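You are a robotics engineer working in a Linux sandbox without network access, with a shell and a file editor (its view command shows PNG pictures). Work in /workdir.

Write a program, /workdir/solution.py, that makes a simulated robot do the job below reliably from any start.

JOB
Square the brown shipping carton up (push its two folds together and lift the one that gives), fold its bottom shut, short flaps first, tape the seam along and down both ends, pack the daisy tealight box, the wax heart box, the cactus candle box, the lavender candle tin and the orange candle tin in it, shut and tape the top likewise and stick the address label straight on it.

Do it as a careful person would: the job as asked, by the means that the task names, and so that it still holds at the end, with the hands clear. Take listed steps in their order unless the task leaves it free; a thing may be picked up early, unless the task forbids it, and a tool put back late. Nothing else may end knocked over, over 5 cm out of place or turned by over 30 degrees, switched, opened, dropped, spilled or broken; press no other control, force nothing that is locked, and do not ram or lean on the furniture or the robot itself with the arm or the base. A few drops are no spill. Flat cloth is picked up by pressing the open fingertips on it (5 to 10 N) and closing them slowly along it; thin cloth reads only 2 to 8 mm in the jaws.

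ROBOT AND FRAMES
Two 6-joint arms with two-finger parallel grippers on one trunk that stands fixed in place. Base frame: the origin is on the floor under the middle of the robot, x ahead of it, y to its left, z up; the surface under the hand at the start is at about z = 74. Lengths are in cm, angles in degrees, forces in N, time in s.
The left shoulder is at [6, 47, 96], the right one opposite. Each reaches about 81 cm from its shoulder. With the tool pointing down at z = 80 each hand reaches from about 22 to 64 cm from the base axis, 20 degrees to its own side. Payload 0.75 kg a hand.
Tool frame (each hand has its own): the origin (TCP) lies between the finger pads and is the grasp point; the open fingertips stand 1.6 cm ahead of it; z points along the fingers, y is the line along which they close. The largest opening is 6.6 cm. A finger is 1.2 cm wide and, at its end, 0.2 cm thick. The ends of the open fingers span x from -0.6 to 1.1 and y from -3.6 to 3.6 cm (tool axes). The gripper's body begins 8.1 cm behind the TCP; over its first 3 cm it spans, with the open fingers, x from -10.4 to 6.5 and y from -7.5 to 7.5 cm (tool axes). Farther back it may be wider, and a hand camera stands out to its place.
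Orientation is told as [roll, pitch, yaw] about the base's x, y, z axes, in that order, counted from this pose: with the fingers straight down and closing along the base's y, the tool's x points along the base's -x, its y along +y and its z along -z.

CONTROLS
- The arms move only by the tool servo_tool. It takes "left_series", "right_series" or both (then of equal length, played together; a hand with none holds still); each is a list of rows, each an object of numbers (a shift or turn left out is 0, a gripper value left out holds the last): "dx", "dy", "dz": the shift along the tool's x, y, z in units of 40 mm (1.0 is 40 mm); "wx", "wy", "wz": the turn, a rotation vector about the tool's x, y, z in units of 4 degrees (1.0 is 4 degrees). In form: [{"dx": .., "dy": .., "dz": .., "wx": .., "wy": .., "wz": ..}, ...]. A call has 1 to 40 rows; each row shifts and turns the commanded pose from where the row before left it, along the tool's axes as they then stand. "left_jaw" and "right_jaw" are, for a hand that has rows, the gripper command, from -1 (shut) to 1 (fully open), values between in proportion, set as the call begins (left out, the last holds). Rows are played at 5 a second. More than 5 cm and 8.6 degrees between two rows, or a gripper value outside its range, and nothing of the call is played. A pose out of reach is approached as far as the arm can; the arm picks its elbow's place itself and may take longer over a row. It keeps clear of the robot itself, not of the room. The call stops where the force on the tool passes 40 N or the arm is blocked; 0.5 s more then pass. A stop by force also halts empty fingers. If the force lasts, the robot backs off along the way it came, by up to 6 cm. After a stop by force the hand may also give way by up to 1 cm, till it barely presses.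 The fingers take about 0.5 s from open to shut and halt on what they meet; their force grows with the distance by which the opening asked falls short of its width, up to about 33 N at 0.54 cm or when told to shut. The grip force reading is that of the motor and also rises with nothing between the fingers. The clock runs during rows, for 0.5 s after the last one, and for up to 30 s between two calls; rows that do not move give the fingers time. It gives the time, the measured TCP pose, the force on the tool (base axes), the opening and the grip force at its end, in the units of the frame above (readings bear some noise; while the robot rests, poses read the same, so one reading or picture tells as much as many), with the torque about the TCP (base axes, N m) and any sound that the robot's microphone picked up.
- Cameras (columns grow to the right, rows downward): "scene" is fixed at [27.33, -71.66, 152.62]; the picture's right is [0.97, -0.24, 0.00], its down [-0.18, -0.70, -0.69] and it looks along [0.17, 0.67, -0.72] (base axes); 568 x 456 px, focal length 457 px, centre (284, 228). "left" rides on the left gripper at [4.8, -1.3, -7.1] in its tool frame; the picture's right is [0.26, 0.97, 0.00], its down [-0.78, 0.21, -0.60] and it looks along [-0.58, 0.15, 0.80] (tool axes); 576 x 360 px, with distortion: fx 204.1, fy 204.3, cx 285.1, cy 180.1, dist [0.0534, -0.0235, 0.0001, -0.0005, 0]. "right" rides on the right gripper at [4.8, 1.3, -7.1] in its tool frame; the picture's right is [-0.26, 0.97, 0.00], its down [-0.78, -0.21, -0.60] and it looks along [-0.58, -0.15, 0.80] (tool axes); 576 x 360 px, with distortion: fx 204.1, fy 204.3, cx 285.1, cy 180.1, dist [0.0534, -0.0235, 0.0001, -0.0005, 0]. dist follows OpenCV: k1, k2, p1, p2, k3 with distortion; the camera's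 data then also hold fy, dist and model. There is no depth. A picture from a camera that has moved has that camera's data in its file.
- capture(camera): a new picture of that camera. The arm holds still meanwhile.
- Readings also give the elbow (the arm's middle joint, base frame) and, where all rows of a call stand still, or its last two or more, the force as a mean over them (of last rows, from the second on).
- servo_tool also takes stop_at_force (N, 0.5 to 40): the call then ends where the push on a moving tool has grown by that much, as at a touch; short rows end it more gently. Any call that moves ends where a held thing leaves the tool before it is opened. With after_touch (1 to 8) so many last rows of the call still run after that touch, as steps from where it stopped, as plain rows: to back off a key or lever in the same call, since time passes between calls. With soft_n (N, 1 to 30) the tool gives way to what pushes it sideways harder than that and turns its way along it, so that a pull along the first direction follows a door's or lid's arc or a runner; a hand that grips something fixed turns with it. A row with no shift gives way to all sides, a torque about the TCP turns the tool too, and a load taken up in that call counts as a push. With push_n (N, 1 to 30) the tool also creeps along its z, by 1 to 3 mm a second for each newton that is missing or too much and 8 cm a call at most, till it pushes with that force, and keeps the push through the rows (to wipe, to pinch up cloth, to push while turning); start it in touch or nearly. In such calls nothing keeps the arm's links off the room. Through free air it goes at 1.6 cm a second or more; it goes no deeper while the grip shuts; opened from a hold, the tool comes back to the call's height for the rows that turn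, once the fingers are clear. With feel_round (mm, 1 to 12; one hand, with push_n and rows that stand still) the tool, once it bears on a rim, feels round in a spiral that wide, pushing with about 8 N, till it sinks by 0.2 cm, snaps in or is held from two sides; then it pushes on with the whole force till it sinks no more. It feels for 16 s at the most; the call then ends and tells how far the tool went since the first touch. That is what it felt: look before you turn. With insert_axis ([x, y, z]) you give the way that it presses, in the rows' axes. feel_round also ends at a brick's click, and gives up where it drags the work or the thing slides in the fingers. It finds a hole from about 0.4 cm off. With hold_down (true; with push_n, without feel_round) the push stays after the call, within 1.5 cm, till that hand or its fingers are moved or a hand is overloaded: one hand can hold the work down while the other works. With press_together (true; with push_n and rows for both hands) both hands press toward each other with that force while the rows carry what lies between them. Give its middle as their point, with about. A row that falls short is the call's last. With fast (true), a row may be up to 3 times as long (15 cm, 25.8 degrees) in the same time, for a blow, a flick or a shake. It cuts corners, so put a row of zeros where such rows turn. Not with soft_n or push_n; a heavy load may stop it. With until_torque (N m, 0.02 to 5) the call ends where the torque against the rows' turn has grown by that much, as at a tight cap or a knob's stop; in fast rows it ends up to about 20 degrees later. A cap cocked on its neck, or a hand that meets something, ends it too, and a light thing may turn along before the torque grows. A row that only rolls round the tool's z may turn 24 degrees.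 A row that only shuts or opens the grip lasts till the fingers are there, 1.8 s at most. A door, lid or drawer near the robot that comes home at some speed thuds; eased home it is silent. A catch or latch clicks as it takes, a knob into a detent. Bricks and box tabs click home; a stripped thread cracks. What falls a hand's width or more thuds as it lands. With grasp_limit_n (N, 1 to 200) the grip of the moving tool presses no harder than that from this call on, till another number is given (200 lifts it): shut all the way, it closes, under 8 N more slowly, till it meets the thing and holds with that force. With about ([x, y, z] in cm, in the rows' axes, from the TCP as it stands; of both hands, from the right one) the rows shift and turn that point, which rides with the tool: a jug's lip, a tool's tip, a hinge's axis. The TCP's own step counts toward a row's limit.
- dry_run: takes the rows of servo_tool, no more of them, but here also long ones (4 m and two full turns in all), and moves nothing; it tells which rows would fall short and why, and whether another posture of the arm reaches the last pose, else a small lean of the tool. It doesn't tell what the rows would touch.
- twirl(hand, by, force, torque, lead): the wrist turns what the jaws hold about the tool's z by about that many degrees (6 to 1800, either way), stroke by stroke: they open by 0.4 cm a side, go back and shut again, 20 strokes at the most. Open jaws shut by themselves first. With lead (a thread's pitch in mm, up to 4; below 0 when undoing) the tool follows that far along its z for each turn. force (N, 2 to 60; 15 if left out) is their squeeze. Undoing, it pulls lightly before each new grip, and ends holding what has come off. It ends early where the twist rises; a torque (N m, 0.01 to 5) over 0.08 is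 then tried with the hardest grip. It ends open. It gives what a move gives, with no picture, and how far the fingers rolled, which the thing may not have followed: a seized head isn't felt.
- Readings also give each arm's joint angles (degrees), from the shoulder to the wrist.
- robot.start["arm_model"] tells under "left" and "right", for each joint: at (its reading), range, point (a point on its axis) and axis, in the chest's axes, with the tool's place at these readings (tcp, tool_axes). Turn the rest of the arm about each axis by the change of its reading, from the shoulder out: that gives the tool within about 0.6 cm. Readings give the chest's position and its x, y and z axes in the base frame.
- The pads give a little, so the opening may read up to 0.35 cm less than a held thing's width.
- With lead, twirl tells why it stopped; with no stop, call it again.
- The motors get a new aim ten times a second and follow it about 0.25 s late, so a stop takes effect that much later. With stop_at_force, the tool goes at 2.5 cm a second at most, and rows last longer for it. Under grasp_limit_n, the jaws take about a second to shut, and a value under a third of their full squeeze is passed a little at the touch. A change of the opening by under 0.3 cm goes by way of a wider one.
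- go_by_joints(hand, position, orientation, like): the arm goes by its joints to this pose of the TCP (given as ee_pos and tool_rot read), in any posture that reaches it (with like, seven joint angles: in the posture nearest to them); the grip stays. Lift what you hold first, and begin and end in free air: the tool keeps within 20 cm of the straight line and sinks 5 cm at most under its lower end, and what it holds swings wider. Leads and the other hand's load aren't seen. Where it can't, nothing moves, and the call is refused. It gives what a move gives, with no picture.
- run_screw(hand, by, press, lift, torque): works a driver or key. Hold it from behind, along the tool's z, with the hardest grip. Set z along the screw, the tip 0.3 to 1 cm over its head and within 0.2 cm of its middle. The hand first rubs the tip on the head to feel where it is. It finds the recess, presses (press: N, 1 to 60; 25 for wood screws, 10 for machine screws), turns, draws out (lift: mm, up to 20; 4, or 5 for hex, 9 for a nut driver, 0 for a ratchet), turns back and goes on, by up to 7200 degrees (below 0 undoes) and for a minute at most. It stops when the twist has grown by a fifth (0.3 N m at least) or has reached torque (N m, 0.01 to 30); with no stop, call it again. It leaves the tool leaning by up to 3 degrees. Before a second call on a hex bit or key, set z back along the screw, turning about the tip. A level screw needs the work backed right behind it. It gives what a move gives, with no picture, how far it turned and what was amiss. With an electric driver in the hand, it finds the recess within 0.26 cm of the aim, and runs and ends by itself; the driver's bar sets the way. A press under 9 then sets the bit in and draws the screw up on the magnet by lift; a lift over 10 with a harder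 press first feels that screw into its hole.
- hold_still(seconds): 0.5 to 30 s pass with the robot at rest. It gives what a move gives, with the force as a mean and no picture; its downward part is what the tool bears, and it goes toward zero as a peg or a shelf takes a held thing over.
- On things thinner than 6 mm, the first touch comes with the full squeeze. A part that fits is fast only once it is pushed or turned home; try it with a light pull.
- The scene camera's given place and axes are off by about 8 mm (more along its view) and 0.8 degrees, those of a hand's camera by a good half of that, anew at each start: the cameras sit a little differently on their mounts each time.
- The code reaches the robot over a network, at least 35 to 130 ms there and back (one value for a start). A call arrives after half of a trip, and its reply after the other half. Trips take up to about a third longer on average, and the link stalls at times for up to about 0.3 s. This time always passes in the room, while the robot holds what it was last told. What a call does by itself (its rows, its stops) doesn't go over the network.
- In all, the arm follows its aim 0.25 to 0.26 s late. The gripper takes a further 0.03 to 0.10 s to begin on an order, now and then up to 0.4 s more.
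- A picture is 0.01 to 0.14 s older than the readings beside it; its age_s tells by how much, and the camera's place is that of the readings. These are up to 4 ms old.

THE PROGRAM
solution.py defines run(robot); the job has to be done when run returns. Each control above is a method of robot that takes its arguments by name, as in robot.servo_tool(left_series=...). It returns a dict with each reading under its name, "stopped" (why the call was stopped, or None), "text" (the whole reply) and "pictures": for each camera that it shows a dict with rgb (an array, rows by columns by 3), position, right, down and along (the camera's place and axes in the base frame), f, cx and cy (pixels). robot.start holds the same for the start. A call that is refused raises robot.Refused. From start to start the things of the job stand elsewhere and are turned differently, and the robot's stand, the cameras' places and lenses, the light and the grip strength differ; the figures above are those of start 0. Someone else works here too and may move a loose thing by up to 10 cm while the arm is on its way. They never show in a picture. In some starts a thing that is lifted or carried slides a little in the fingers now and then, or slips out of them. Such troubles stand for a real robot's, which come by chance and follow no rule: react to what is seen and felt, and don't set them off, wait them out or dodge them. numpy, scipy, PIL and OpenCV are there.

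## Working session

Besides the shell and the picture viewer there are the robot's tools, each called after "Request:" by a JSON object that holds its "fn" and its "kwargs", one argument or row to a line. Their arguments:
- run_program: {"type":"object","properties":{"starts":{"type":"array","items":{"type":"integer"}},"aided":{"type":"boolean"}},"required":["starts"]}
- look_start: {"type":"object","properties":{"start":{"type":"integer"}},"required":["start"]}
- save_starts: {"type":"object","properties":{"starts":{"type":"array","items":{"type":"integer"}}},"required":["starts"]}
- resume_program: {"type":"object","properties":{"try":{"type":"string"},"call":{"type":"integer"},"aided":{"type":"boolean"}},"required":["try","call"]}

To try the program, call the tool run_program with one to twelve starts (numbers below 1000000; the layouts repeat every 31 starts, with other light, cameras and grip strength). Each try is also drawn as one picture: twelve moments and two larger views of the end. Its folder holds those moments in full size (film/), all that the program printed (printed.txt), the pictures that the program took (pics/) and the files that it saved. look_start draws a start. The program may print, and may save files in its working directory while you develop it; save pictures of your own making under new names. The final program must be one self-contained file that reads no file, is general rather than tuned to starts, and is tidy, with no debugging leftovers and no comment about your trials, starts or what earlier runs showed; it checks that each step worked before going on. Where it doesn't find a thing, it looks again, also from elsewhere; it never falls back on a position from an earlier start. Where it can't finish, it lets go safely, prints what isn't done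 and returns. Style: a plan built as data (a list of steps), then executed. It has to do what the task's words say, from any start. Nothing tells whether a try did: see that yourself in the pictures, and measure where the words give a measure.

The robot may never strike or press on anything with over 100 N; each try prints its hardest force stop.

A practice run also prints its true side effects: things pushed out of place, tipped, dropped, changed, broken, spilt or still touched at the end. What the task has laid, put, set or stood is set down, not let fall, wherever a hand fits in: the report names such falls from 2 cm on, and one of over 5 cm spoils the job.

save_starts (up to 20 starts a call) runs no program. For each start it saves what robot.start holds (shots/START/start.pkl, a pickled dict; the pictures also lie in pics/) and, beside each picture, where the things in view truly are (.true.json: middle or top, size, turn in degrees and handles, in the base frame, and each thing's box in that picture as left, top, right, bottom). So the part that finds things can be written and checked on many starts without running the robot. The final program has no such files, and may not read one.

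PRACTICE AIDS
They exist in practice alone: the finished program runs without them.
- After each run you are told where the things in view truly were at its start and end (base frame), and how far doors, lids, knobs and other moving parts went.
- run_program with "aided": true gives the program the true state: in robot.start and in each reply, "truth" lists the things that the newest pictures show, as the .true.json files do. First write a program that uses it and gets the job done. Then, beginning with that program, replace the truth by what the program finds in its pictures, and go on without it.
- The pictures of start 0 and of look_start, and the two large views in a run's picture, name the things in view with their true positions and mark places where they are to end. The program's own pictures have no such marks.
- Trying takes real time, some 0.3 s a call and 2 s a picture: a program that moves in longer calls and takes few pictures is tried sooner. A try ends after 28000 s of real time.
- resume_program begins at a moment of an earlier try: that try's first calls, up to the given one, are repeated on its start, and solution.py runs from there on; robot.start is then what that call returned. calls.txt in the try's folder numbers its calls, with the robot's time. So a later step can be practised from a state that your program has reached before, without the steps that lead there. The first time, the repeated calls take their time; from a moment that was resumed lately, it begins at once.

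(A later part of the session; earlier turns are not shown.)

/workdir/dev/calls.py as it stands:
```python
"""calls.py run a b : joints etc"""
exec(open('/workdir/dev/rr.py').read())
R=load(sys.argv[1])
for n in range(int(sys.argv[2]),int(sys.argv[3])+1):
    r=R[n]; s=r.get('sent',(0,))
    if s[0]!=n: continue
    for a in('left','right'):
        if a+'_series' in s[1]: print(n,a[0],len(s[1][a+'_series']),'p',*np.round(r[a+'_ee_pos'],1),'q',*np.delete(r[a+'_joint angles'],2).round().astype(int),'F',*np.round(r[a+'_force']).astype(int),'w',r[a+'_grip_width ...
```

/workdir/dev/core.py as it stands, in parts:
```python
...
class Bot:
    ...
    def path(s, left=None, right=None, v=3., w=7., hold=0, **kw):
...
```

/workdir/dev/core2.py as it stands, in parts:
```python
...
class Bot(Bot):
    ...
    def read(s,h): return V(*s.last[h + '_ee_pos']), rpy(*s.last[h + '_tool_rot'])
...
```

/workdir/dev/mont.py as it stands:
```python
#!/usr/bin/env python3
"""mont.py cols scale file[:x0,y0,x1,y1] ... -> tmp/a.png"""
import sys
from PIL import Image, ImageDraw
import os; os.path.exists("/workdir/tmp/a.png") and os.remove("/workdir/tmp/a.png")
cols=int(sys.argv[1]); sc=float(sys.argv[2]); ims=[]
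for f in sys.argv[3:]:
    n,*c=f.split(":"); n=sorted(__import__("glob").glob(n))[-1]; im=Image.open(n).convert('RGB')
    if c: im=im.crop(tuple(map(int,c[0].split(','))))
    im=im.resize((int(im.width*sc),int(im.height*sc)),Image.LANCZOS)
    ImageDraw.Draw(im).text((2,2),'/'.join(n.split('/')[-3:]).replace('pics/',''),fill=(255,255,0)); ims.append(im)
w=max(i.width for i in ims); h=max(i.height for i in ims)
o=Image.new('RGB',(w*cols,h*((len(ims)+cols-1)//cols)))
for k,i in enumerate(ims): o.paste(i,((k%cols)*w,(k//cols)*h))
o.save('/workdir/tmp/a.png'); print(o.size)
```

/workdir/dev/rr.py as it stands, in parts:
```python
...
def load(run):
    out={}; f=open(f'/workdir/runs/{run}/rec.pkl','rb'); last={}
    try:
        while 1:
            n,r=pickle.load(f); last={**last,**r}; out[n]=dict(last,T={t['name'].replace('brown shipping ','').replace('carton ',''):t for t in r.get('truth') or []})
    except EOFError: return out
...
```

```bash
cd /workdir && grep -h -E "hang|in hand|gun tilt" runs/100_start15[3-9]/log.txt | grep -v label | cut -c1-100 | paste - - - - - | head -24; ls runs/100_start154 | grep -E '^c1(3[4-9]|4|5[0-9]).*png' | tr '\n' ' '; grep -n "hang" -A8 dev/harness.py | head -30
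```

```text
   gun tilt [25.  0.] 0.8	#143 hang [-1.1  0.  -0.6] [ 0. -3. -0.] 27.2	#144 hang [-1.3  0.  -0.6] [ 0. -3.  0.] 13.9	#145 hang [-1.2  0.1 -0.7] [ 0. -3.  0.] 26.7	   in hand [-0.44 -0.06 -0.41 -0.21 -2.83 -0.13]
   gun tilt [25.  0.] 0.8	#575 hang [-1.4  0.1 -0.5] [-0. -5.  0.] 26.4	#576 hang [-1.4  0.1 -0.6] [-0. -5.  0.] 13.9	#577 hang [-1.5  0.1 -0.6] [-0. -5.  0.] 27.1	   in hand [-0.71 -0.03 -0.37 -0.06 -4.59 -0.08]
   gun tilt [35.  0.] 0.8	#141 hang [ 2.  -0.2 -2.8] [-0. 18. -1.] 32.8	#142 hang [ 1.8 -0.1 -2.7] [ 1. 18.  0.] 13.6	#143 hang [ 1.9 -0.2 -2.8] [ 0. 18. -1.] 32.2	   in hand [ 0.04 -0.01 -0.05 -0.09 -2.34  0.08]
   gun tilt [ 10. -15.] -6.4	   gun tilt [ 10. -15.] -6.5	   gun tilt [35.  5.] 0.8	#128 hang [-0.2  0.  -0.3] [ 0. -1. -0.] 20.3	#129 hang [-0.2 -0.  -0.3] [ 1. -1. -1.] 12.0
#130 hang [-0.1 -0.  -0.3] [ 0. -1. -0.] 19.3	   in hand [-0.31 -0.08 -0.59 -0.21 -1.11 -0.23]	   gun tilt [35.  0.] 0.8	#568 hang [-0.  -0.  -0.3] [ 1. -1. -1.] 20.5	#569 hang [-0.1 -0.  -0.3] [ 0. -0. -0.] 11.9
#570 hang [-0.1 -0.1 -0.3] [ 1. -0. -0.] 19.8	   in hand [-0.2  -0.08 -0.58 -0.13 -0.76 -0.07]	   gun tilt [35.  0.] 0.8	#165 hang [-0.3 -0.3 -0.5] [ 0. -2. -0.] 33.2	#166 hang [-0.3 -0.3 -0.5] [ 1. -2. -0.] 14.0
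#167 hang [-0.3 -0.3 -0.5] [ 1. -2. -0.] 32.7	   in hand [-0.24 -0.07 -0.34 -0.06  0.62 -0.2 ]	   gun tilt [35.  0.] 0.8	#570 hang [-0.5 -0.3 -0.4] [ 0. -3. -0.] 33.2	#571 hang [-0.6 -0.4 -0.4] [ 0. -3. -0.] 13.4
#572 hang [-0.5 -0.3 -0.5] [ 0. -3. -0.] 32.3	   in hand [-0.5  -0.04 -0.3  -0.23 -2.22 -0.03]	   gun tilt [35. 10.] 0.8	#141 hang [-0.4 -0.4 -0.5] [ 1. -1. -0.] 33.2	#142 hang [-0.5 -0.5 -0.5] [ 1. -2. -1.] 14.1
#143 hang [-0.5 -0.5 -0.5] [ 0. -2. -0.] 32.8	   in hand [-0.26 -0.06 -0.32 -0.01  0.05 -0.23]	   gun tilt [35.  0.] 0.8	#543 hang [-0.5 -0.5 -0.5] [ 0. -2. -0.] 32.9	#544 hang [-0.5 -0.5 -0.5] [ 1. -1. -1.] 13.5
#545 hang [-0.5 -0.5 -0.5] [ 1. -2. -1.] 32.8	   in hand [-0.33 -0.07 -0.3  -0.17  0.27 -0.1 ]	   gun tilt [35.  5.] 0.7	#138 hang [-0.3 -0.1 -0.3] [ 0. -3. -0.] 33.0	#139 hang [-0.3 -0.1 -0.3] [ 0. -3. -0.] 13.4
#140 hang [-0.3 -0.1 -0.3] [ 0. -3. -0.] 33.0	   in hand [-0.4  -0.07 -0.2  -0.41 -2.95  0.  ]	   gun tilt [35.  0.] 0.7	#561 hang [-0.1 -0.2 -0.3] [ 1. -2. -0.] 33.2	#562 hang [-0.1 -0.2 -0.3] [-0. -2.  0.] 13.2
#563 hang [-0.1 -0.2 -0.3] [ 1. -3. -1.] 32.5	   in hand [-0.36 -0.04 -0.13 -0.11 -1.48 -0.21]	   gun tilt [35.  0.] 0.8	#152 hang [-0.  -0.2 -0.2] [  0. -12.  -0.] 33.6	#153 hang [-0.1 -0.2 -0.3] [ 0. -2. -0.] 13.6
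#154 hang [-0.2 -0.2 -0.3] [ 0. -2. -0.] 32.5	   in hand [-0.38 -0.03 -0.36  0.05 -0.75  0.06]	   gun tilt [35.  0.] 0.8	#574 hang [-0.  -0.2 -0.1] [  0. -15.   1.] 33.0	#575 hang [-0.2 -0.2 -0.3] [ 0. -2. -0.] 13.6
#576 hang [-0.  -0.2 -0.2] [ 0. -1. -0.] 32.5	   in hand [-0.28 -0.03 -0.37 -0.03 -0.54  0.17]			
c134_s.png c136_r.png c138_r.png c145_s.png c146_l.png c147_r.png c150_s.png c159_s.png 72:    elif tag[0]=='hang':
73-        tool=b.tool(job.right); g=tgun(job,tool@GUN_HANG.inverse())
74:        if g: d=GUN_HANG.inverse()@g.inverse()@tool; log(o+'hang',d.p.round(1),to_rotvec(d.R).round(),b.reading['right_finger_force'])
75-    elif tag[0]=='good':
76-        _,good,arm,what,lean=tag; t=T.get(good.name)
77-        if t and t['n']==b.robot.n:
78-            c=vec(*t['centre']); log(o+what,good.name[:6],arm.name[0],lean,'in tool',b.tool(arm).local(c).round(1),'in carton',job.carton.pose.local(c).round(1),'yaw',round(wrap(t['yaw']-job.carton.pose.yaw,180)),'tilt',t['tilt'],'w',b.width(arm),'lag',b.lag(arm).round(1),moved(job))
79-        else: log(o+what,good.name[:6],arm.name[0],lean,'unseen','w',b.width(arm),'lag',b.lag(arm).round(1))
80-def tthings(job):
81-    T=job.body.robot.T; o=''
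82-    for th,k in [(job.gun,'red tape gun'),(job.feeder,'address label')]+[(g,g.name) for g in job.goods]:
```

```bash
cd /workdir && python3 dev/mont.py 3 1 runs/100_start154/c138_r.png runs/100_start154/c145_s.png runs/100_start154/c147_r.png runs/100_start154/c150_s.png $(ls runs/100_start156/c1[67]*_r.png | tail -2); python3 dev/calls.py 100_start154 134 141 | cut -c1-200; grep -n -E "^(139|140|141|142|143|160) " runs/100_start154/calls.txt | cut -c1-300
```

```text
(1728, 912)
135 r 34 p 44.6 -59.3 85.6 q -32 12 137 110 32 40 F 2 -1 3 w 4.98
137 r 6 p 44.7 -59.5 79.8 q -29 21 134 114 24 37 F -7 3 3 w 4.98
139 r 5 p 44.6 -59.3 75.8 q -26 27 130 109 19 42 F -7 3 5 w 4.98
140 r 3 p 44.6 -59.4 75.8 q -26 27 130 109 19 42 F -5 2 5 w 2.19
141 r 12 p 44.1 -59.4 85.3 q -32 12 138 113 32 37 F 9 -4 -10 w 2.16
139:139 314.4 s servo_tool
140:140 315.7 s servo_tool
141:141 318.8 s servo_tool
142:142 320.3 s servo_tool
143:143 321.9 s servo_tool
160:160 354.4 s servo_tool
```

View /workdir/tmp/a.png

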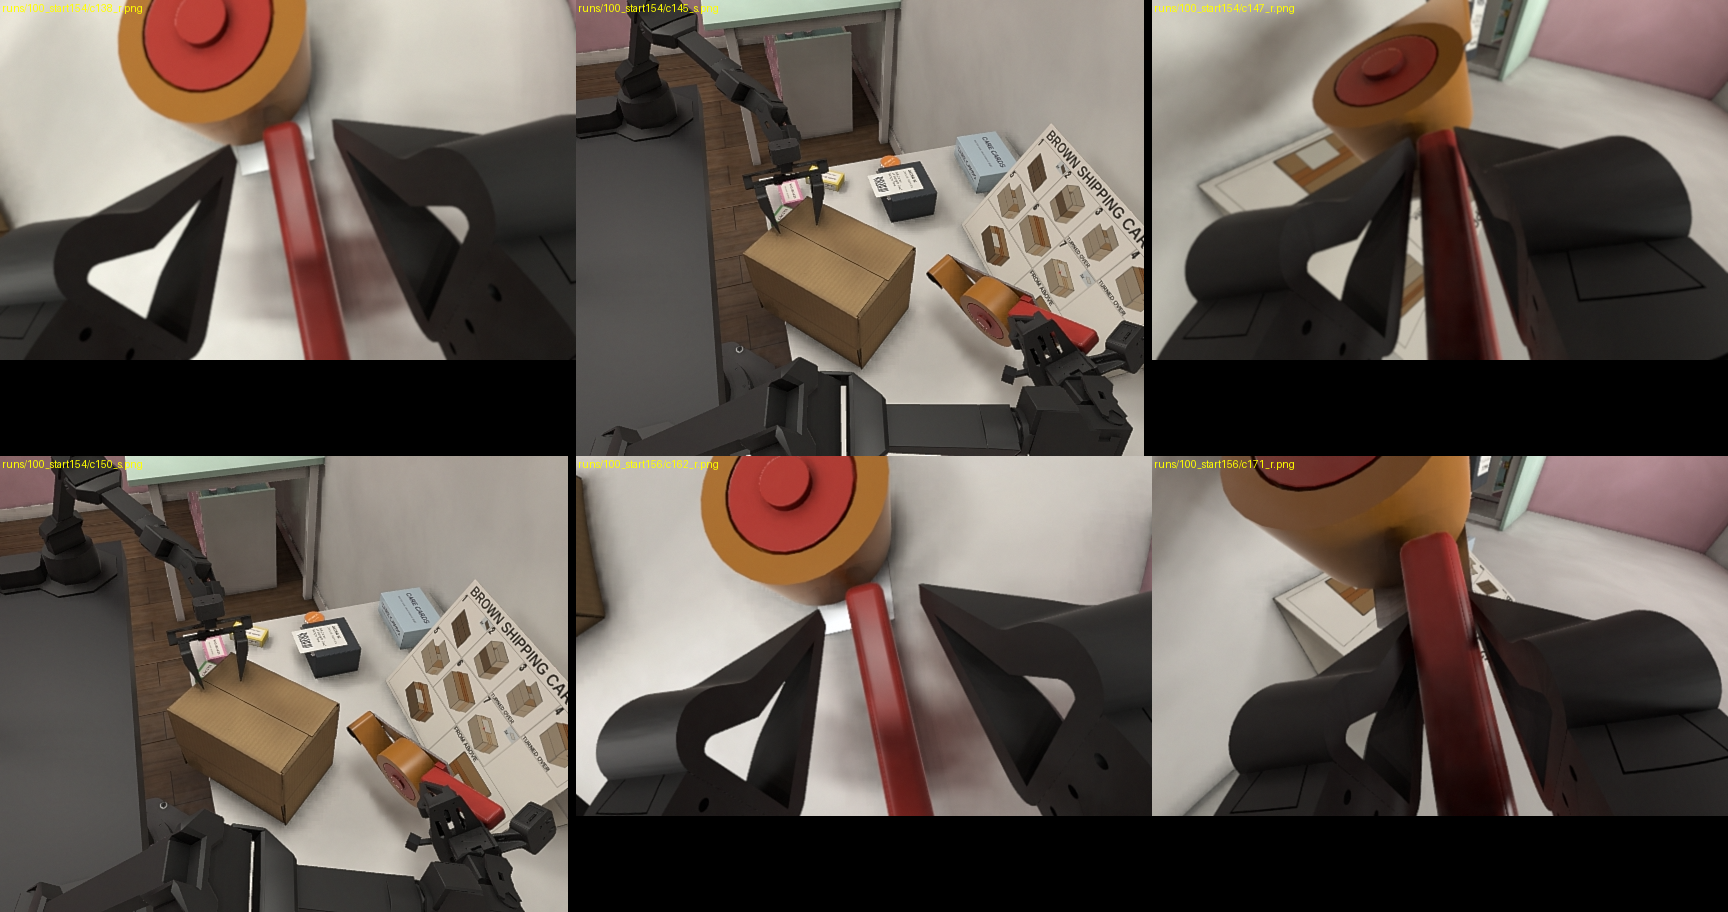

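```bash
cd /workdir && dev/sp 100_start158 612 640 | cut -c1-200 | head -24;  python3 dev/calls.py 100_start158 612 630 | cut -c1-200; ls runs/100_start158 | grep -E '^c6(1[2-9]|2|3).*png' | tr '\n' ' '; echo; dev/sp 100_start176 712 772 | cut -c1-200 | head -40;  python3 dev/calls.py 100_start176 715 730 | cut -c1-200; ls runs/100_start176 | grep -E '^c7(1[2-9]|2|3).*png' | tr '\n' ' '
```

```text
== mark 612 t=1254.5 cpu=78 next 24: take the address label
 find label [64.7 18.8] -15 [0.04 0.04 0.55] 0.78 1.0
#622 !!TROUBLE a move ended early: stopped in row 2 (left hand) take_label/set_jaws/play d=[-0.2 0 -0] dyaw=-0 tilt 90 lW 90 B:?,?,?,? T:90,90,90,90
 carton 0 [40.2 -16.8] 132 0 [90 90 90 90] 0.06 0.76
 find tape g [47.1 -52.9] 15 [0.1 0.07 0.39] 0.98 0.97
 find label [67.5 21.4] -67 [0.1 0.12 1.23] 0.1 0.63
 find label [65.9 22.4] -76 [0.16 0.15 1.82] 0.1 0.78
 find label [66.5 24.3] -37 [0.22 0.28 2.56] 0.06 0.76
 find label [65.4 25.5] 0 [0.16 0.08 1.31] 0.11 0.76
 find label [68.7 27.3] -39 [0.21 0.25 1.5] 0.1 0.81
 find label [64 22] -60 [0.1 0.14 1.4] 0.11 0.87
 find label [68.5 27.2] -38 [0.15 0.17 1.5] 0.1 0.83
 find label [65.3 25.5] 0 [0.17 0.08 1.49] 0.1 0.81
 find label [66.2 23.8] -30 [0.21 0.27 1.61] 0.12 0.7
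 find label [67 25.5] -35 [0.11 0.07 0.79] 0.14 0.72
 find label [64.8 18.7] -13 [0.08 0.1 1.08] 0.4 0.57
 find label [63.9 21.4] -65 [0.21 0.32 2.44] 0.06 0.78
613 r 20 p 11.8 -17.6 110.2 q 81 -28 112 -4 69 -1 F 2 8 6 w 6.59
614 l 17 p 61.1 21.2 92.0 q 22 40 58 12 60 110 F -17 7 -2 w 6.61
617 l 33 p 56.1 20.4 82.7 q 35 35 104 -117 24 47 F -1 0 4 w 2.99
618 l 2 p 57.1 20.3 82.6 q 35 37 102 -116 24 45 F -8 5 4 w 2.99
620 l 5 p 59.8 19.7 82.3 q 33 40 95 -111 21 39 F -10 6 4 w 2.99
621 l 4 p 60.1 19.3 83.6 q 34 39 95 -112 22 39 F 0 0 4 w 0.01
623 l 5 p 60.0 19.4 88.4 q 33 33 95 -96 19 22 F 0 0 -7 w 0.0
624 l 18 p 28.1 -5.2 102.2 q 73 34 50 -19 81 -14 F -5 18 -6 w 0.0
625 l 2 p 28.1 -5.4 102.2 q 74 34 50 -19 82 -14 F 0 3 1 w 6.58
626 r 17 p 43.0 -21.4 105.0 q 38 22 62 -8 101 -55 F -13 -10 -6 w 6.59
630 r 14 p 49.3 -48.6 93.9 q 7 18 91 -21 74 -79 F 14 3 1 w 6.59
c612_r.png c615_s.png c616_l.png c619_l.png c622_s.png c627_s.png c628_l.png c629_r.png c631_s.png c632_r.png c634_s.png c636_l.png c638_l.png 
== mark 714 t=1452.5 cpu=83 next 24: take the address label
 find label [55.9 3.4] 1 [0.04 0.04 0.51] 0.76 1.0
#727 label up d=[-0.4 0.4 -0] dyaw=-0 tilt 90 lW 90 rW 90 B:?,?,?,? T:90,90,90,90 lag [0 0 0] [-0.1 -0.1 -0]
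 state d=[-0.4 0.4 -0] dyaw=-0 tilt 90 lW 90 rW 90 B:?,?,?,? T:90,90,90,90
== mark 727 t=1478.4 cpu=84 next 25: lay the address label on the carton
 label in hand [0.64 2.37 -4.54 -0.85] [0.68 0.3 7.1 6.49] 0.05
 label in hand [-1.11 0.73 34.76 7.63] [0.63 0.62 4.32 3.05] 0.07
 label in hand [0 1.05 12.41 -9.55] [0.7 0.57 7.18 6.49] 0.05
 label in hand [-2.48 2.65 6.33 -1.39] [0.22 0.33 4.67 4.32] 0.06
#738 !!TROUBLE the label is not to be seen in the hand lay_label/label_in_hand d=[-0.4 0.4 -0] dyaw=-0 tilt 90 lW 90 rW 90 B:?,?,?,? T:90,90,90,90
 carton 0 [40 -16.5] 131 0 [90 90 89 90] 0.05 0.9
 find tape g [37 -63.7] 9 [0.1 0.06 0.43] 0.99 1.0
 find label [55.9 3.4] 0 [0.04 0.05 0.58] 0.68 1.0
 find label [55.9 3.4] 0 [0.04 0.05 0.58] 0.68 1.0
#759 label up d=[-0.3 0.4 -0] dyaw=0 tilt 90 lW 90 rW 90 B:?,?,?,? T:90,90,90,90 lag [0 0 0] [-0.1 -0.2 -0]
 state d=[-0.3 0.4 -0] dyaw=0 tilt 90 lW 90 rW 90 B:?,?,?,? T:90,90,90,90
== mark 759 t=1526.5 cpu=87 next 25: lay the address label on the carton
 label in hand [0.81 2.28 -5.68 -0.72] [0.66 0.33 7.06 6.35] 0.07
 label in hand [-1.02 0.64 34.64 7.01] [0.64 0.63 4.27 3.13] 0.08
 label in hand [-0.94 1.38 30.34 9.69] [0.4 0.45 4.48 1.58] 0.07
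 label in hand [-2.09 1.47 19.54 1.22] [0.31 0.37 5.5 6.15] 0.07
#770 !!TROUBLE the label is not to be seen in the hand lay_label/label_in_hand d=[-0.3 0.4 -0] dyaw=0 tilt 90 lW 90 rW 90 B:?,?,?,? T:90,90,90,90
 carton 0 [40 -16.5] 131 0 [90 90 89 90] 0.05 0.92
 find tape g [37 -63.8] 9 [0.09 0.07 0.42] 0.98 1.0
 find label [55.9 3.4] 0 [0.04 0.05 0.57] 0.69 1.0
 find label [55.9 3.4] 0 [0.04 0.04 0.56] 0.69 1.0
715 r 20 p 11.1 -17.8 110.2 q 80 -28 112 1 70 -2 F 3 8 5 w 6.6
716 l 13 p 53.6 8.4 92.8 q 33 37 65 24 52 115 F -13 8 -1 w 6.59
719 l 33 p 46.8 4.2 82.3 q 60 46 79 -67 48 18 F 0 -2 4 w 3.04
720 l 1 p 47.8 3.9 82.3 q 59 48 78 -68 48 19 F -7 9 5 w 3.04
721 l 1 p 47.6 4.2 81.7 q 59 48 79 -68 47 19 F 2 -3 1 w 3.04
722 l 1 p 47.7 4.1 81.9 q 59 48 78 -68 48 18 F -1 3 -3 w 3.04
724 l 5 p 50.5 3.9 82.1 q 56 50 72 -66 47 14 F -8 9 5 w 3.04
725 l 4 p 50.6 3.8 82.0 q 56 50 72 -66 46 14 F -2 4 3 w 0.0
726 l 19 p 45.4 4.0 91.2 q 61 36 80 -61 53 9 F 7 -10 -5 w 0.0
728 l 14 p 37.8 -13.8 96.9 q 66 41 58 -21 34 -58 F -2 4 1 w 0.0
729 r 15 p 38.4 -20.6 106.6 q 37 3 86 4 79 -55 F -8 -5 -4 w 6.6
c713_l.png c714_r.png c717_s.png c718_l.png c723_l.png c727_s.png c730_s.png c731_r.png c733_r.png c735_r.png c737_r.png c738_s.png 
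```

```bash
cd /workdir && python3 dev/mont.py 3 1 runs/100_start158/c619_l.png runs/100_start158/c622_s.png runs/100_start158/c628_l.png runs/100_start176/c718_l.png runs/100_start176/c723_l.png runs/100_start176/c727_s.png
```

```text
(1728, 912)
```

View /workdir/tmp/a.png

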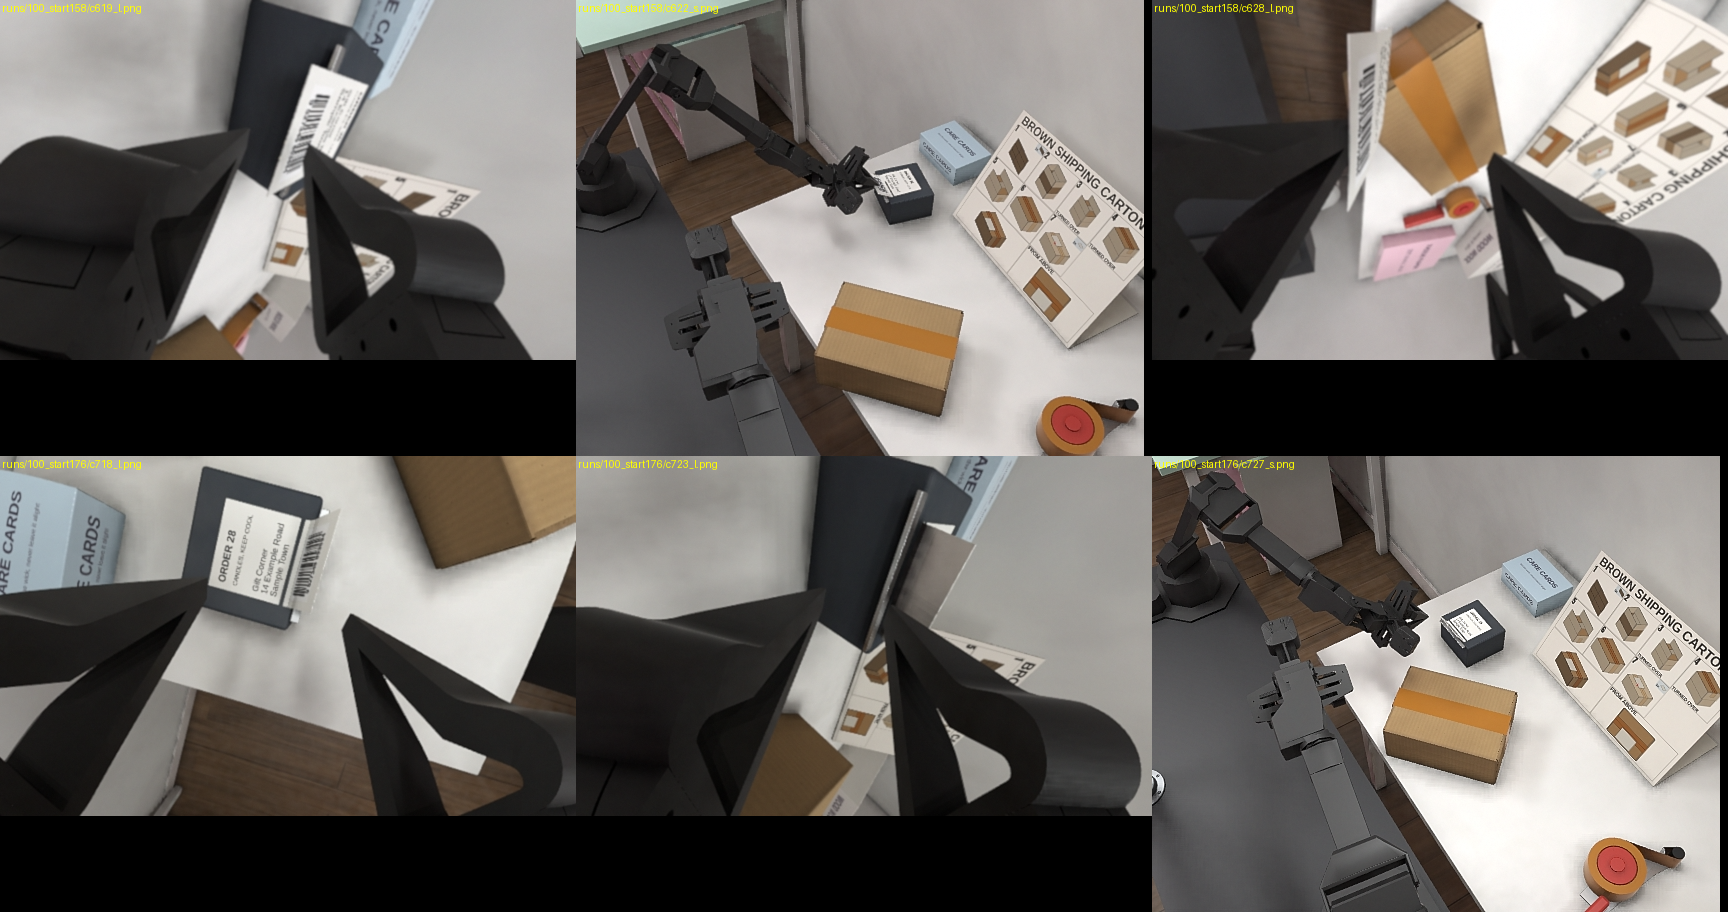

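```bash
cd /workdir && cat dev/rr.py | head -50; grep -E "== mark" runs/100_start176/log.txt | cut -c1-80 | head -30
```

```text
"""offline helpers: load(run) -> dict n->reading ; job_at(run,n)"""
import sys,os,glob,pickle; sys.dont_write_bytecode=True
os.makedirs('/workdir/tmp/off',exist_ok=True); os.chdir('/workdir/tmp/off')
for f in sorted(glob.glob('/workdir/src/*.py'))+['/workdir/dev/harness.py']: exec(compile(open(f).read(),f,'exec'))
log=print
def load(run):
    out={}; f=open(f'/workdir/runs/{run}/rec.pkl','rb'); last={}
    try:
        while 1:
            n,r=pickle.load(f); last={**last,**r}; out[n]=dict(last,T={t['name'].replace('brown shipping ','').replace('carton ',''):t for t in r.get('truth') or []})
    except EOFError: return out
class Dummy: Refused=KeyError
def job_at(run,n=None):
    n=n or int(sorted(glob.glob(f'/workdir/runs/{run}/st*.pkl'))[-1][-7:-4]); return restore(Dummy(),run,n)[0]
def view(job,run,n,R=None):
    f=glob.glob(f'/workdir/runs/{run}/c{n:03d}_?.png')[0]; eye={'s':job.scene,'l':job.eyes[job.left],'r':job.eyes[job.right]}[f[-5]]
    return View(eye,dict(json.load(open(f[:-3]+'json')),rgb=cv2.imread(f)[...,::-1]),(R or load(run))[n])
def draw(v,parts,size=300,reach=.6):
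    hsv=cv2.merge([v.hue,v.saturation,v.value]); im=np.clip(cv2.cvtColor(hsv,cv2.COLOR_HSV2BGR)*215,0,255)
    m=np.dstack([v.hidden*120.,v.share_of(parts[0][1])*255,v.share_of(parts[0][1])*255]); P=np.concatenate([v.project(marks_on(b)) for b,_ in parts])
    P=np.clip(P,0,im.shape[1::-1]); c=(P.min(0)+P.max(0))/2; k=size/((P.max(0)-P.min(0)).max()*1.2+20); A=np.c_[np.eye(2)*k,size/2-c*k]
    im,m=[cv2.warpAffine(np.uint8(i),A,(size,size)) for i in(im,m)]
    for b,p in parts:
        o=Outline(v,b,p,reach)
        for q in v.project(marks_on(b)): cv2.circle(im,tuple(np.int32(np.clip(q*k+A[:,2],-9,9999)).tolist()),0,(255,0,0),-1)
        for q in o.edges: cv2.circle(m,tuple(np.int32(q*k+A[:,2]).tolist()),1,(0,0,255),-1)
    return np.hstack([im,m])
def sheet(ims,cols=3):
    ims=ims+[ims[0]*0]*(-len(ims)%cols); cv2.imwrite('/workdir/tmp/a.png',np.vstack([np.hstack(ims[i:i+cols]) for i in range(0,len(ims),cols)]))
def cview(job,run,n,mounts):
    """a view from a clean run's pics/, joints by IK; mounts: name -> nominal mount from a dev view"""
    f=glob.glob(f'/workdir/runs/{run}/pics/{n:03d}_*.png')[0]; name=f.split('_')[-1][:-4]; pic=dict(json.load(open(f[:-3]+'json')),rgb=cv2.imread(f)[...,::-1])
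    if name=='scene': return View(job.scene,pic,{})
    arm=Arm(name); cam=Pose(pic['position'],axes_along(vec(*pic['along']),vec(*pic['down']))); tool=cam@mounts[name].inverse()
    q=arm.solve(tool.p,tool.R)[0]
    return View(job.eyes[getattr(job,name)],pic,{f'{name}_joint angles':np.insert(q,2,0)})
== mark 35 t=102.9 cpu=3 next 1: find the things on the table
== mark 50 t=128.2 cpu=5 next 2: make room for the carton
== mark 93 t=200.0 cpu=11 next 3: lay the flat carton within reach
== mark 126 t=256.6 cpu=15 next 4: square the carton up
== mark 145 t=313.4 cpu=17 next 5: stand the carton bottom up
== mark 162 t=356.1 cpu=20 next 6: fold the bottom's short flaps
== mark 174 t=390.4 cpu=21 next 7: fold the bottom's long flaps
== mark 209 t=457.3 cpu=27 next 8: tape the bottom
== mark 252 t=545.9 cpu=29 next 9: put the tape gun back
== mark 258 t=562.0 cpu=31 next 10: check the bottom's tape
== mark 269 t=585.4 cpu=32 next 11: turn the carton upright
== mark 313 t=669.2 cpu=41 next 12: open the top wide
== mark 345 t=748.1 cpu=51 next 13: pack the daisy tealight box
== mark 395 t=838.0 cpu=54 next 14: pack the wax heart box
== mark 445 t=926.6 cpu=57 next 15: pack the cactus candle box
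== mark 473 t=974.1 cpu=60 next 16: pack the lavender candle tin
== mark 525 t=1078.7 cpu=65 next 17: pack the orange candle tin
== mark 601 t=1207.4 cpu=73 next 18: bring the carton back to its working place
== mark 623 t=1253.3 cpu=77 next 19: fold the top's short flaps
== mark 635 t=1282.5 cpu=78 next 20: fold the top's long flaps
== mark 655 t=1321.5 cpu=80 next 21: tape the top
== mark 697 t=1413.0 cpu=81 next 22: put the tape gun back
== mark 703 t=1428.6 cpu=82 next 23: check the top's tape
== mark 714 t=1452.5 cpu=83 next 24: take the address label
== mark 727 t=1478.4 cpu=84 next 25: lay the address label on the carton
== mark 759 t=1526.5 cpu=87 next 25: lay the address label on the carton
== mark 792 t=1575.3 cpu=90 next 25: lay the address label on the carton
```

```bash
cd /workdir && cat > tmp/l1.py <<'E'
exec(open('/workdir/dev/rr.py').read())
import os
for run in sorted(os.path.basename(p) for p in glob.glob('/workdir/runs/09[3-9]_*')+glob.glob('/workdir/runs/100_*') if os.path.exists(p+'/rec.pkl')):
    R=load(run); last=None; o=[]
    for n,r in R.items():
        t=r['T'].get('address label')
        if t:
            c=np.array(t.get('centre') or t.get('middle') or t.get('top'))
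            if last is None or np.abs(c-last).max()>0.25: o.append((n,c.round(1).tolist())); last=c
            if len(o)>3: break
    print(run,max(R),o[:4])
E
python3 tmp/l1.py 2>&1 | cut -c1-200 | tail -50
```

```text
093_start117 501 [(0, [60.8, 16.5, 81.5])]
093_start118 563 [(0, [57.0, 12.8, 81.5])]
093_start119 356 [(0, [61.9, 5.7, 81.5])]
093_start120 586 [(0, [51.4, 13.1, 81.5])]
094_start119 349 [(281, [61.9, 5.7, 81.5])]
095_start109 626 [(0, [59.6, 12.0, 81.5]), (591, [60.1, 11.9, 82.6]), (592, [53.4, 13.3, 87.6]), (594, [41.1, -16.5, 92.0])]
095_start111 822 [(0, [53.0, 10.6, 81.5]), (787, [53.2, 10.6, 82.3]), (788, [46.6, 9.9, 87.8]), (790, [40.3, -16.1, 91.9])]
095_start112 665 [(0, [61.6, 16.9, 81.5]), (628, [62.1, 16.8, 82.5]), (629, [55.2, 17.6, 87.4]), (631, [40.8, -17.6, 92.0])]
095_start113 691 [(0, [60.1, 4.8, 81.5]), (654, [60.4, 4.8, 82.2]), (655, [54.9, 8.8, 87.6]), (657, [39.5, -17.9, 91.7])]
095_start114 691 [(0, [55.8, 3.0, 81.5]), (654, [56.1, 3.0, 82.3]), (655, [49.4, 3.3, 87.3]), (657, [40.5, -17.4, 91.9])]
095_start115 655 [(0, [57.5, 16.8, 81.5]), (618, [57.7, 16.7, 81.8]), (619, [51.3, 17.6, 87.6]), (621, [41.2, -17.3, 92.0])]
095_start117 643 [(0, [60.8, 16.5, 81.5]), (606, [61.2, 16.5, 82.6]), (607, [54.2, 15.3, 87.8]), (609, [40.3, -16.4, 91.7])]
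095_start118 646 [(0, [57.0, 12.8, 81.5]), (609, [57.4, 12.7, 82.6]), (610, [50.7, 13.7, 87.6]), (612, [41.0, -17.6, 91.7])]
096_start121 670 [(0, [55.8, 8.0, 81.5]), (633, [56.2, 7.9, 82.5]), (634, [49.3, 8.3, 87.8]), (636, [40.4, -17.5, 91.8])]
096_start122 660 [(0, [62.9, 6.9, 81.5]), (623, [63.3, 6.8, 82.6]), (624, [56.5, 7.7, 88.1]), (626, [40.6, -17.0, 91.9])]
096_start123 734 [(0, [60.8, 8.0, 81.5]), (697, [61.2, 7.9, 82.6]), (698, [54.4, 8.1, 88.0]), (700, [41.3, -17.0, 91.6])]
096_start124 659 [(0, [58.9, 12.2, 81.5]), (623, [59.3, 12.2, 82.5]), (624, [52.5, 12.8, 87.7]), (626, [40.5, -16.8, 92.1])]
096_start125 767 [(0, [54.3, 11.8, 81.5]), (730, [54.6, 11.8, 82.5]), (731, [47.9, 11.4, 88.0]), (733, [40.9, -17.5, 91.8])]
096_start126 916 [(0, [59.6, 8.3, 81.5])]
096_start150 640 [(0, [61.9, 5.7, 81.5]), (603, [62.4, 5.6, 82.6]), (604, [55.6, 7.4, 87.8]), (606, [40.8, -16.8, 91.9])]
096_start151 706 [(0, [51.4, 13.1, 81.5]), (669, [51.7, 13.1, 82.5]), (670, [45.0, 14.3, 87.6]), (672, [40.1, -16.6, 92.1])]
097_start127 672 [(0, [64.4, 18.6, 81.5]), (637, [65.0, 18.5, 82.5]), (638, [58.3, 20.8, 87.7]), (640, [40.3, -17.4, 91.7])]
097_start128 668 [(0, [57.6, 14.6, 81.5]), (632, [58.0, 14.5, 82.6]), (633, [51.3, 16.0, 87.9]), (635, [40.8, -17.2, 91.8])]
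097_start129 721 [(0, [62.6, 7.5, 81.5]), (685, [63.0, 7.4, 82.6]), (686, [56.3, 5.8, 87.7]), (688, [41.2, -16.9, 92.0])]
097_start130 674 [(0, [57.7, 12.3, 81.5]), (637, [58.1, 12.2, 82.6]), (638, [51.4, 13.0, 87.8]), (640, [40.9, -17.8, 91.8])]
097_start131 740 [(0, [59.7, 12.9, 81.5]), (703, [60.0, 13.0, 82.6]), (704, [53.3, 11.8, 87.9]), (706, [40.3, -17.7, 91.8])]
097_start132 713 [(0, [58.8, 10.9, 81.5]), (677, [59.3, 10.7, 82.5]), (678, [52.5, 12.0, 87.5]), (680, [39.6, -17.4, 91.9])]
097_start133 664 [(0, [56.6, 1.5, 81.5]), (628, [57.0, 1.5, 82.5]), (629, [50.2, 1.8, 87.6]), (631, [40.1, -17.4, 91.6])]
097_start134 659 [(0, [60.8, 18.0, 81.5]), (622, [61.2, 18.0, 82.5]), (623, [54.4, 18.2, 87.9]), (625, [41.1, -16.6, 91.9])]
097_start135 682 [(0, [57.1, 12.1, 81.5]), (645, [57.5, 12.1, 82.6]), (646, [50.7, 11.4, 87.8]), (648, [40.0, -17.4, 92.1])]
097_start136 708 [(0, [57.3, 11.5, 81.5]), (671, [57.6, 11.5, 82.5]), (672, [50.7, 11.1, 87.5]), (674, [41.4, -16.9, 92.0])]
097_start137 733 [(0, [55.6, 11.6, 81.5]), (639, [56.1, 11.5, 82.5]), (640, [50.0, 15.1, 87.3]), (642, [41.4, -16.9, 91.8])]
097_start138 657 [(0, [60.8, 8.0, 81.5]), (621, [61.1, 8.0, 82.6]), (622, [54.3, 8.5, 88.2]), (624, [40.6, -15.6, 92.2])]
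099_start142 723 [(0, [53.0, 10.6, 81.5]), (688, [53.4, 10.6, 82.5]), (689, [46.5, 10.1, 87.6]), (691, [40.6, -16.8, 92.1])]
099_start143 120 [(0, [61.6, 16.9, 81.5])]
099_start144 675 [(0, [60.1, 4.8, 81.5]), (640, [60.4, 4.7, 82.3]), (641, [55.1, 8.7, 88.0]), (643, [39.5, -17.5, 92.2])]
099_start145 705 [(0, [55.8, 3.0, 81.5]), (669, [56.1, 3.0, 82.5]), (670, [49.4, 3.3, 87.7]), (672, [39.8, -17.3, 92.0])]
099_start148 702 [(0, [60.8, 16.5, 81.5]), (665, [61.1, 16.5, 82.5]), (666, [54.3, 15.2, 87.4]), (668, [39.9, -17.6, 91.9])]
100_start143 757 [(0, [61.6, 16.9, 81.5])]
100_start153 676 [(0, [62.9, 6.9, 81.5]), (640, [63.3, 6.8, 82.6]), (641, [56.6, 8.0, 88.0]), (643, [40.9, -16.8, 92.1])]
100_start154 264 [(0, [60.8, 8.0, 81.5])]
100_start155 670 [(0, [58.9, 12.2, 81.5]), (633, [59.2, 12.2, 82.3]), (634, [52.6, 12.8, 87.8]), (636, [40.5, -16.9, 92.0])]
100_start156 670 [(0, [54.3, 11.8, 81.5]), (633, [54.7, 11.8, 82.6]), (634, [47.9, 11.5, 88.1]), (636, [41.5, -17.1, 92.3])]
100_start157 649 [(0, [59.6, 8.3, 81.5]), (613, [60.0, 8.1, 82.6]), (614, [53.4, 9.8, 87.9]), (616, [40.9, -17.2, 92.2])]
100_start158 844 [(0, [64.4, 18.6, 81.5]), (621, [64.9, 18.5, 82.5]), (623, [63.9, 18.6, 85.0]), (624, [29.4, -6.2, 96.8])]
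100_start159 672 [(0, [57.6, 14.6, 81.5]), (636, [58.0, 14.4, 82.5]), (637, [51.3, 16.1, 87.6]), (639, [40.3, -17.2, 91.6])]
100_start160 671 [(0, [62.6, 7.4, 81.5]), (635, [62.9, 7.5, 82.6]), (636, [56.3, 5.8, 88.0]), (638, [40.6, -16.3, 91.7])]
100_start161 746 [(0, [57.7, 12.3, 81.5]), (711, [58.1, 12.3, 82.6]), (712, [51.4, 13.0, 87.9]), (714, [41.5, -17.7, 92.0])]
100_start173 662 [(0, [53.0, 10.6, 81.5]), (625, [53.3, 10.6, 82.5]), (626, [46.4, 9.9, 88.0]), (628, [41.2, -16.6, 92.0])]
100_start176 814 [(0, [55.8, 3.0, 81.5]), (491, [56.6, 3.0, 83.1])]
```

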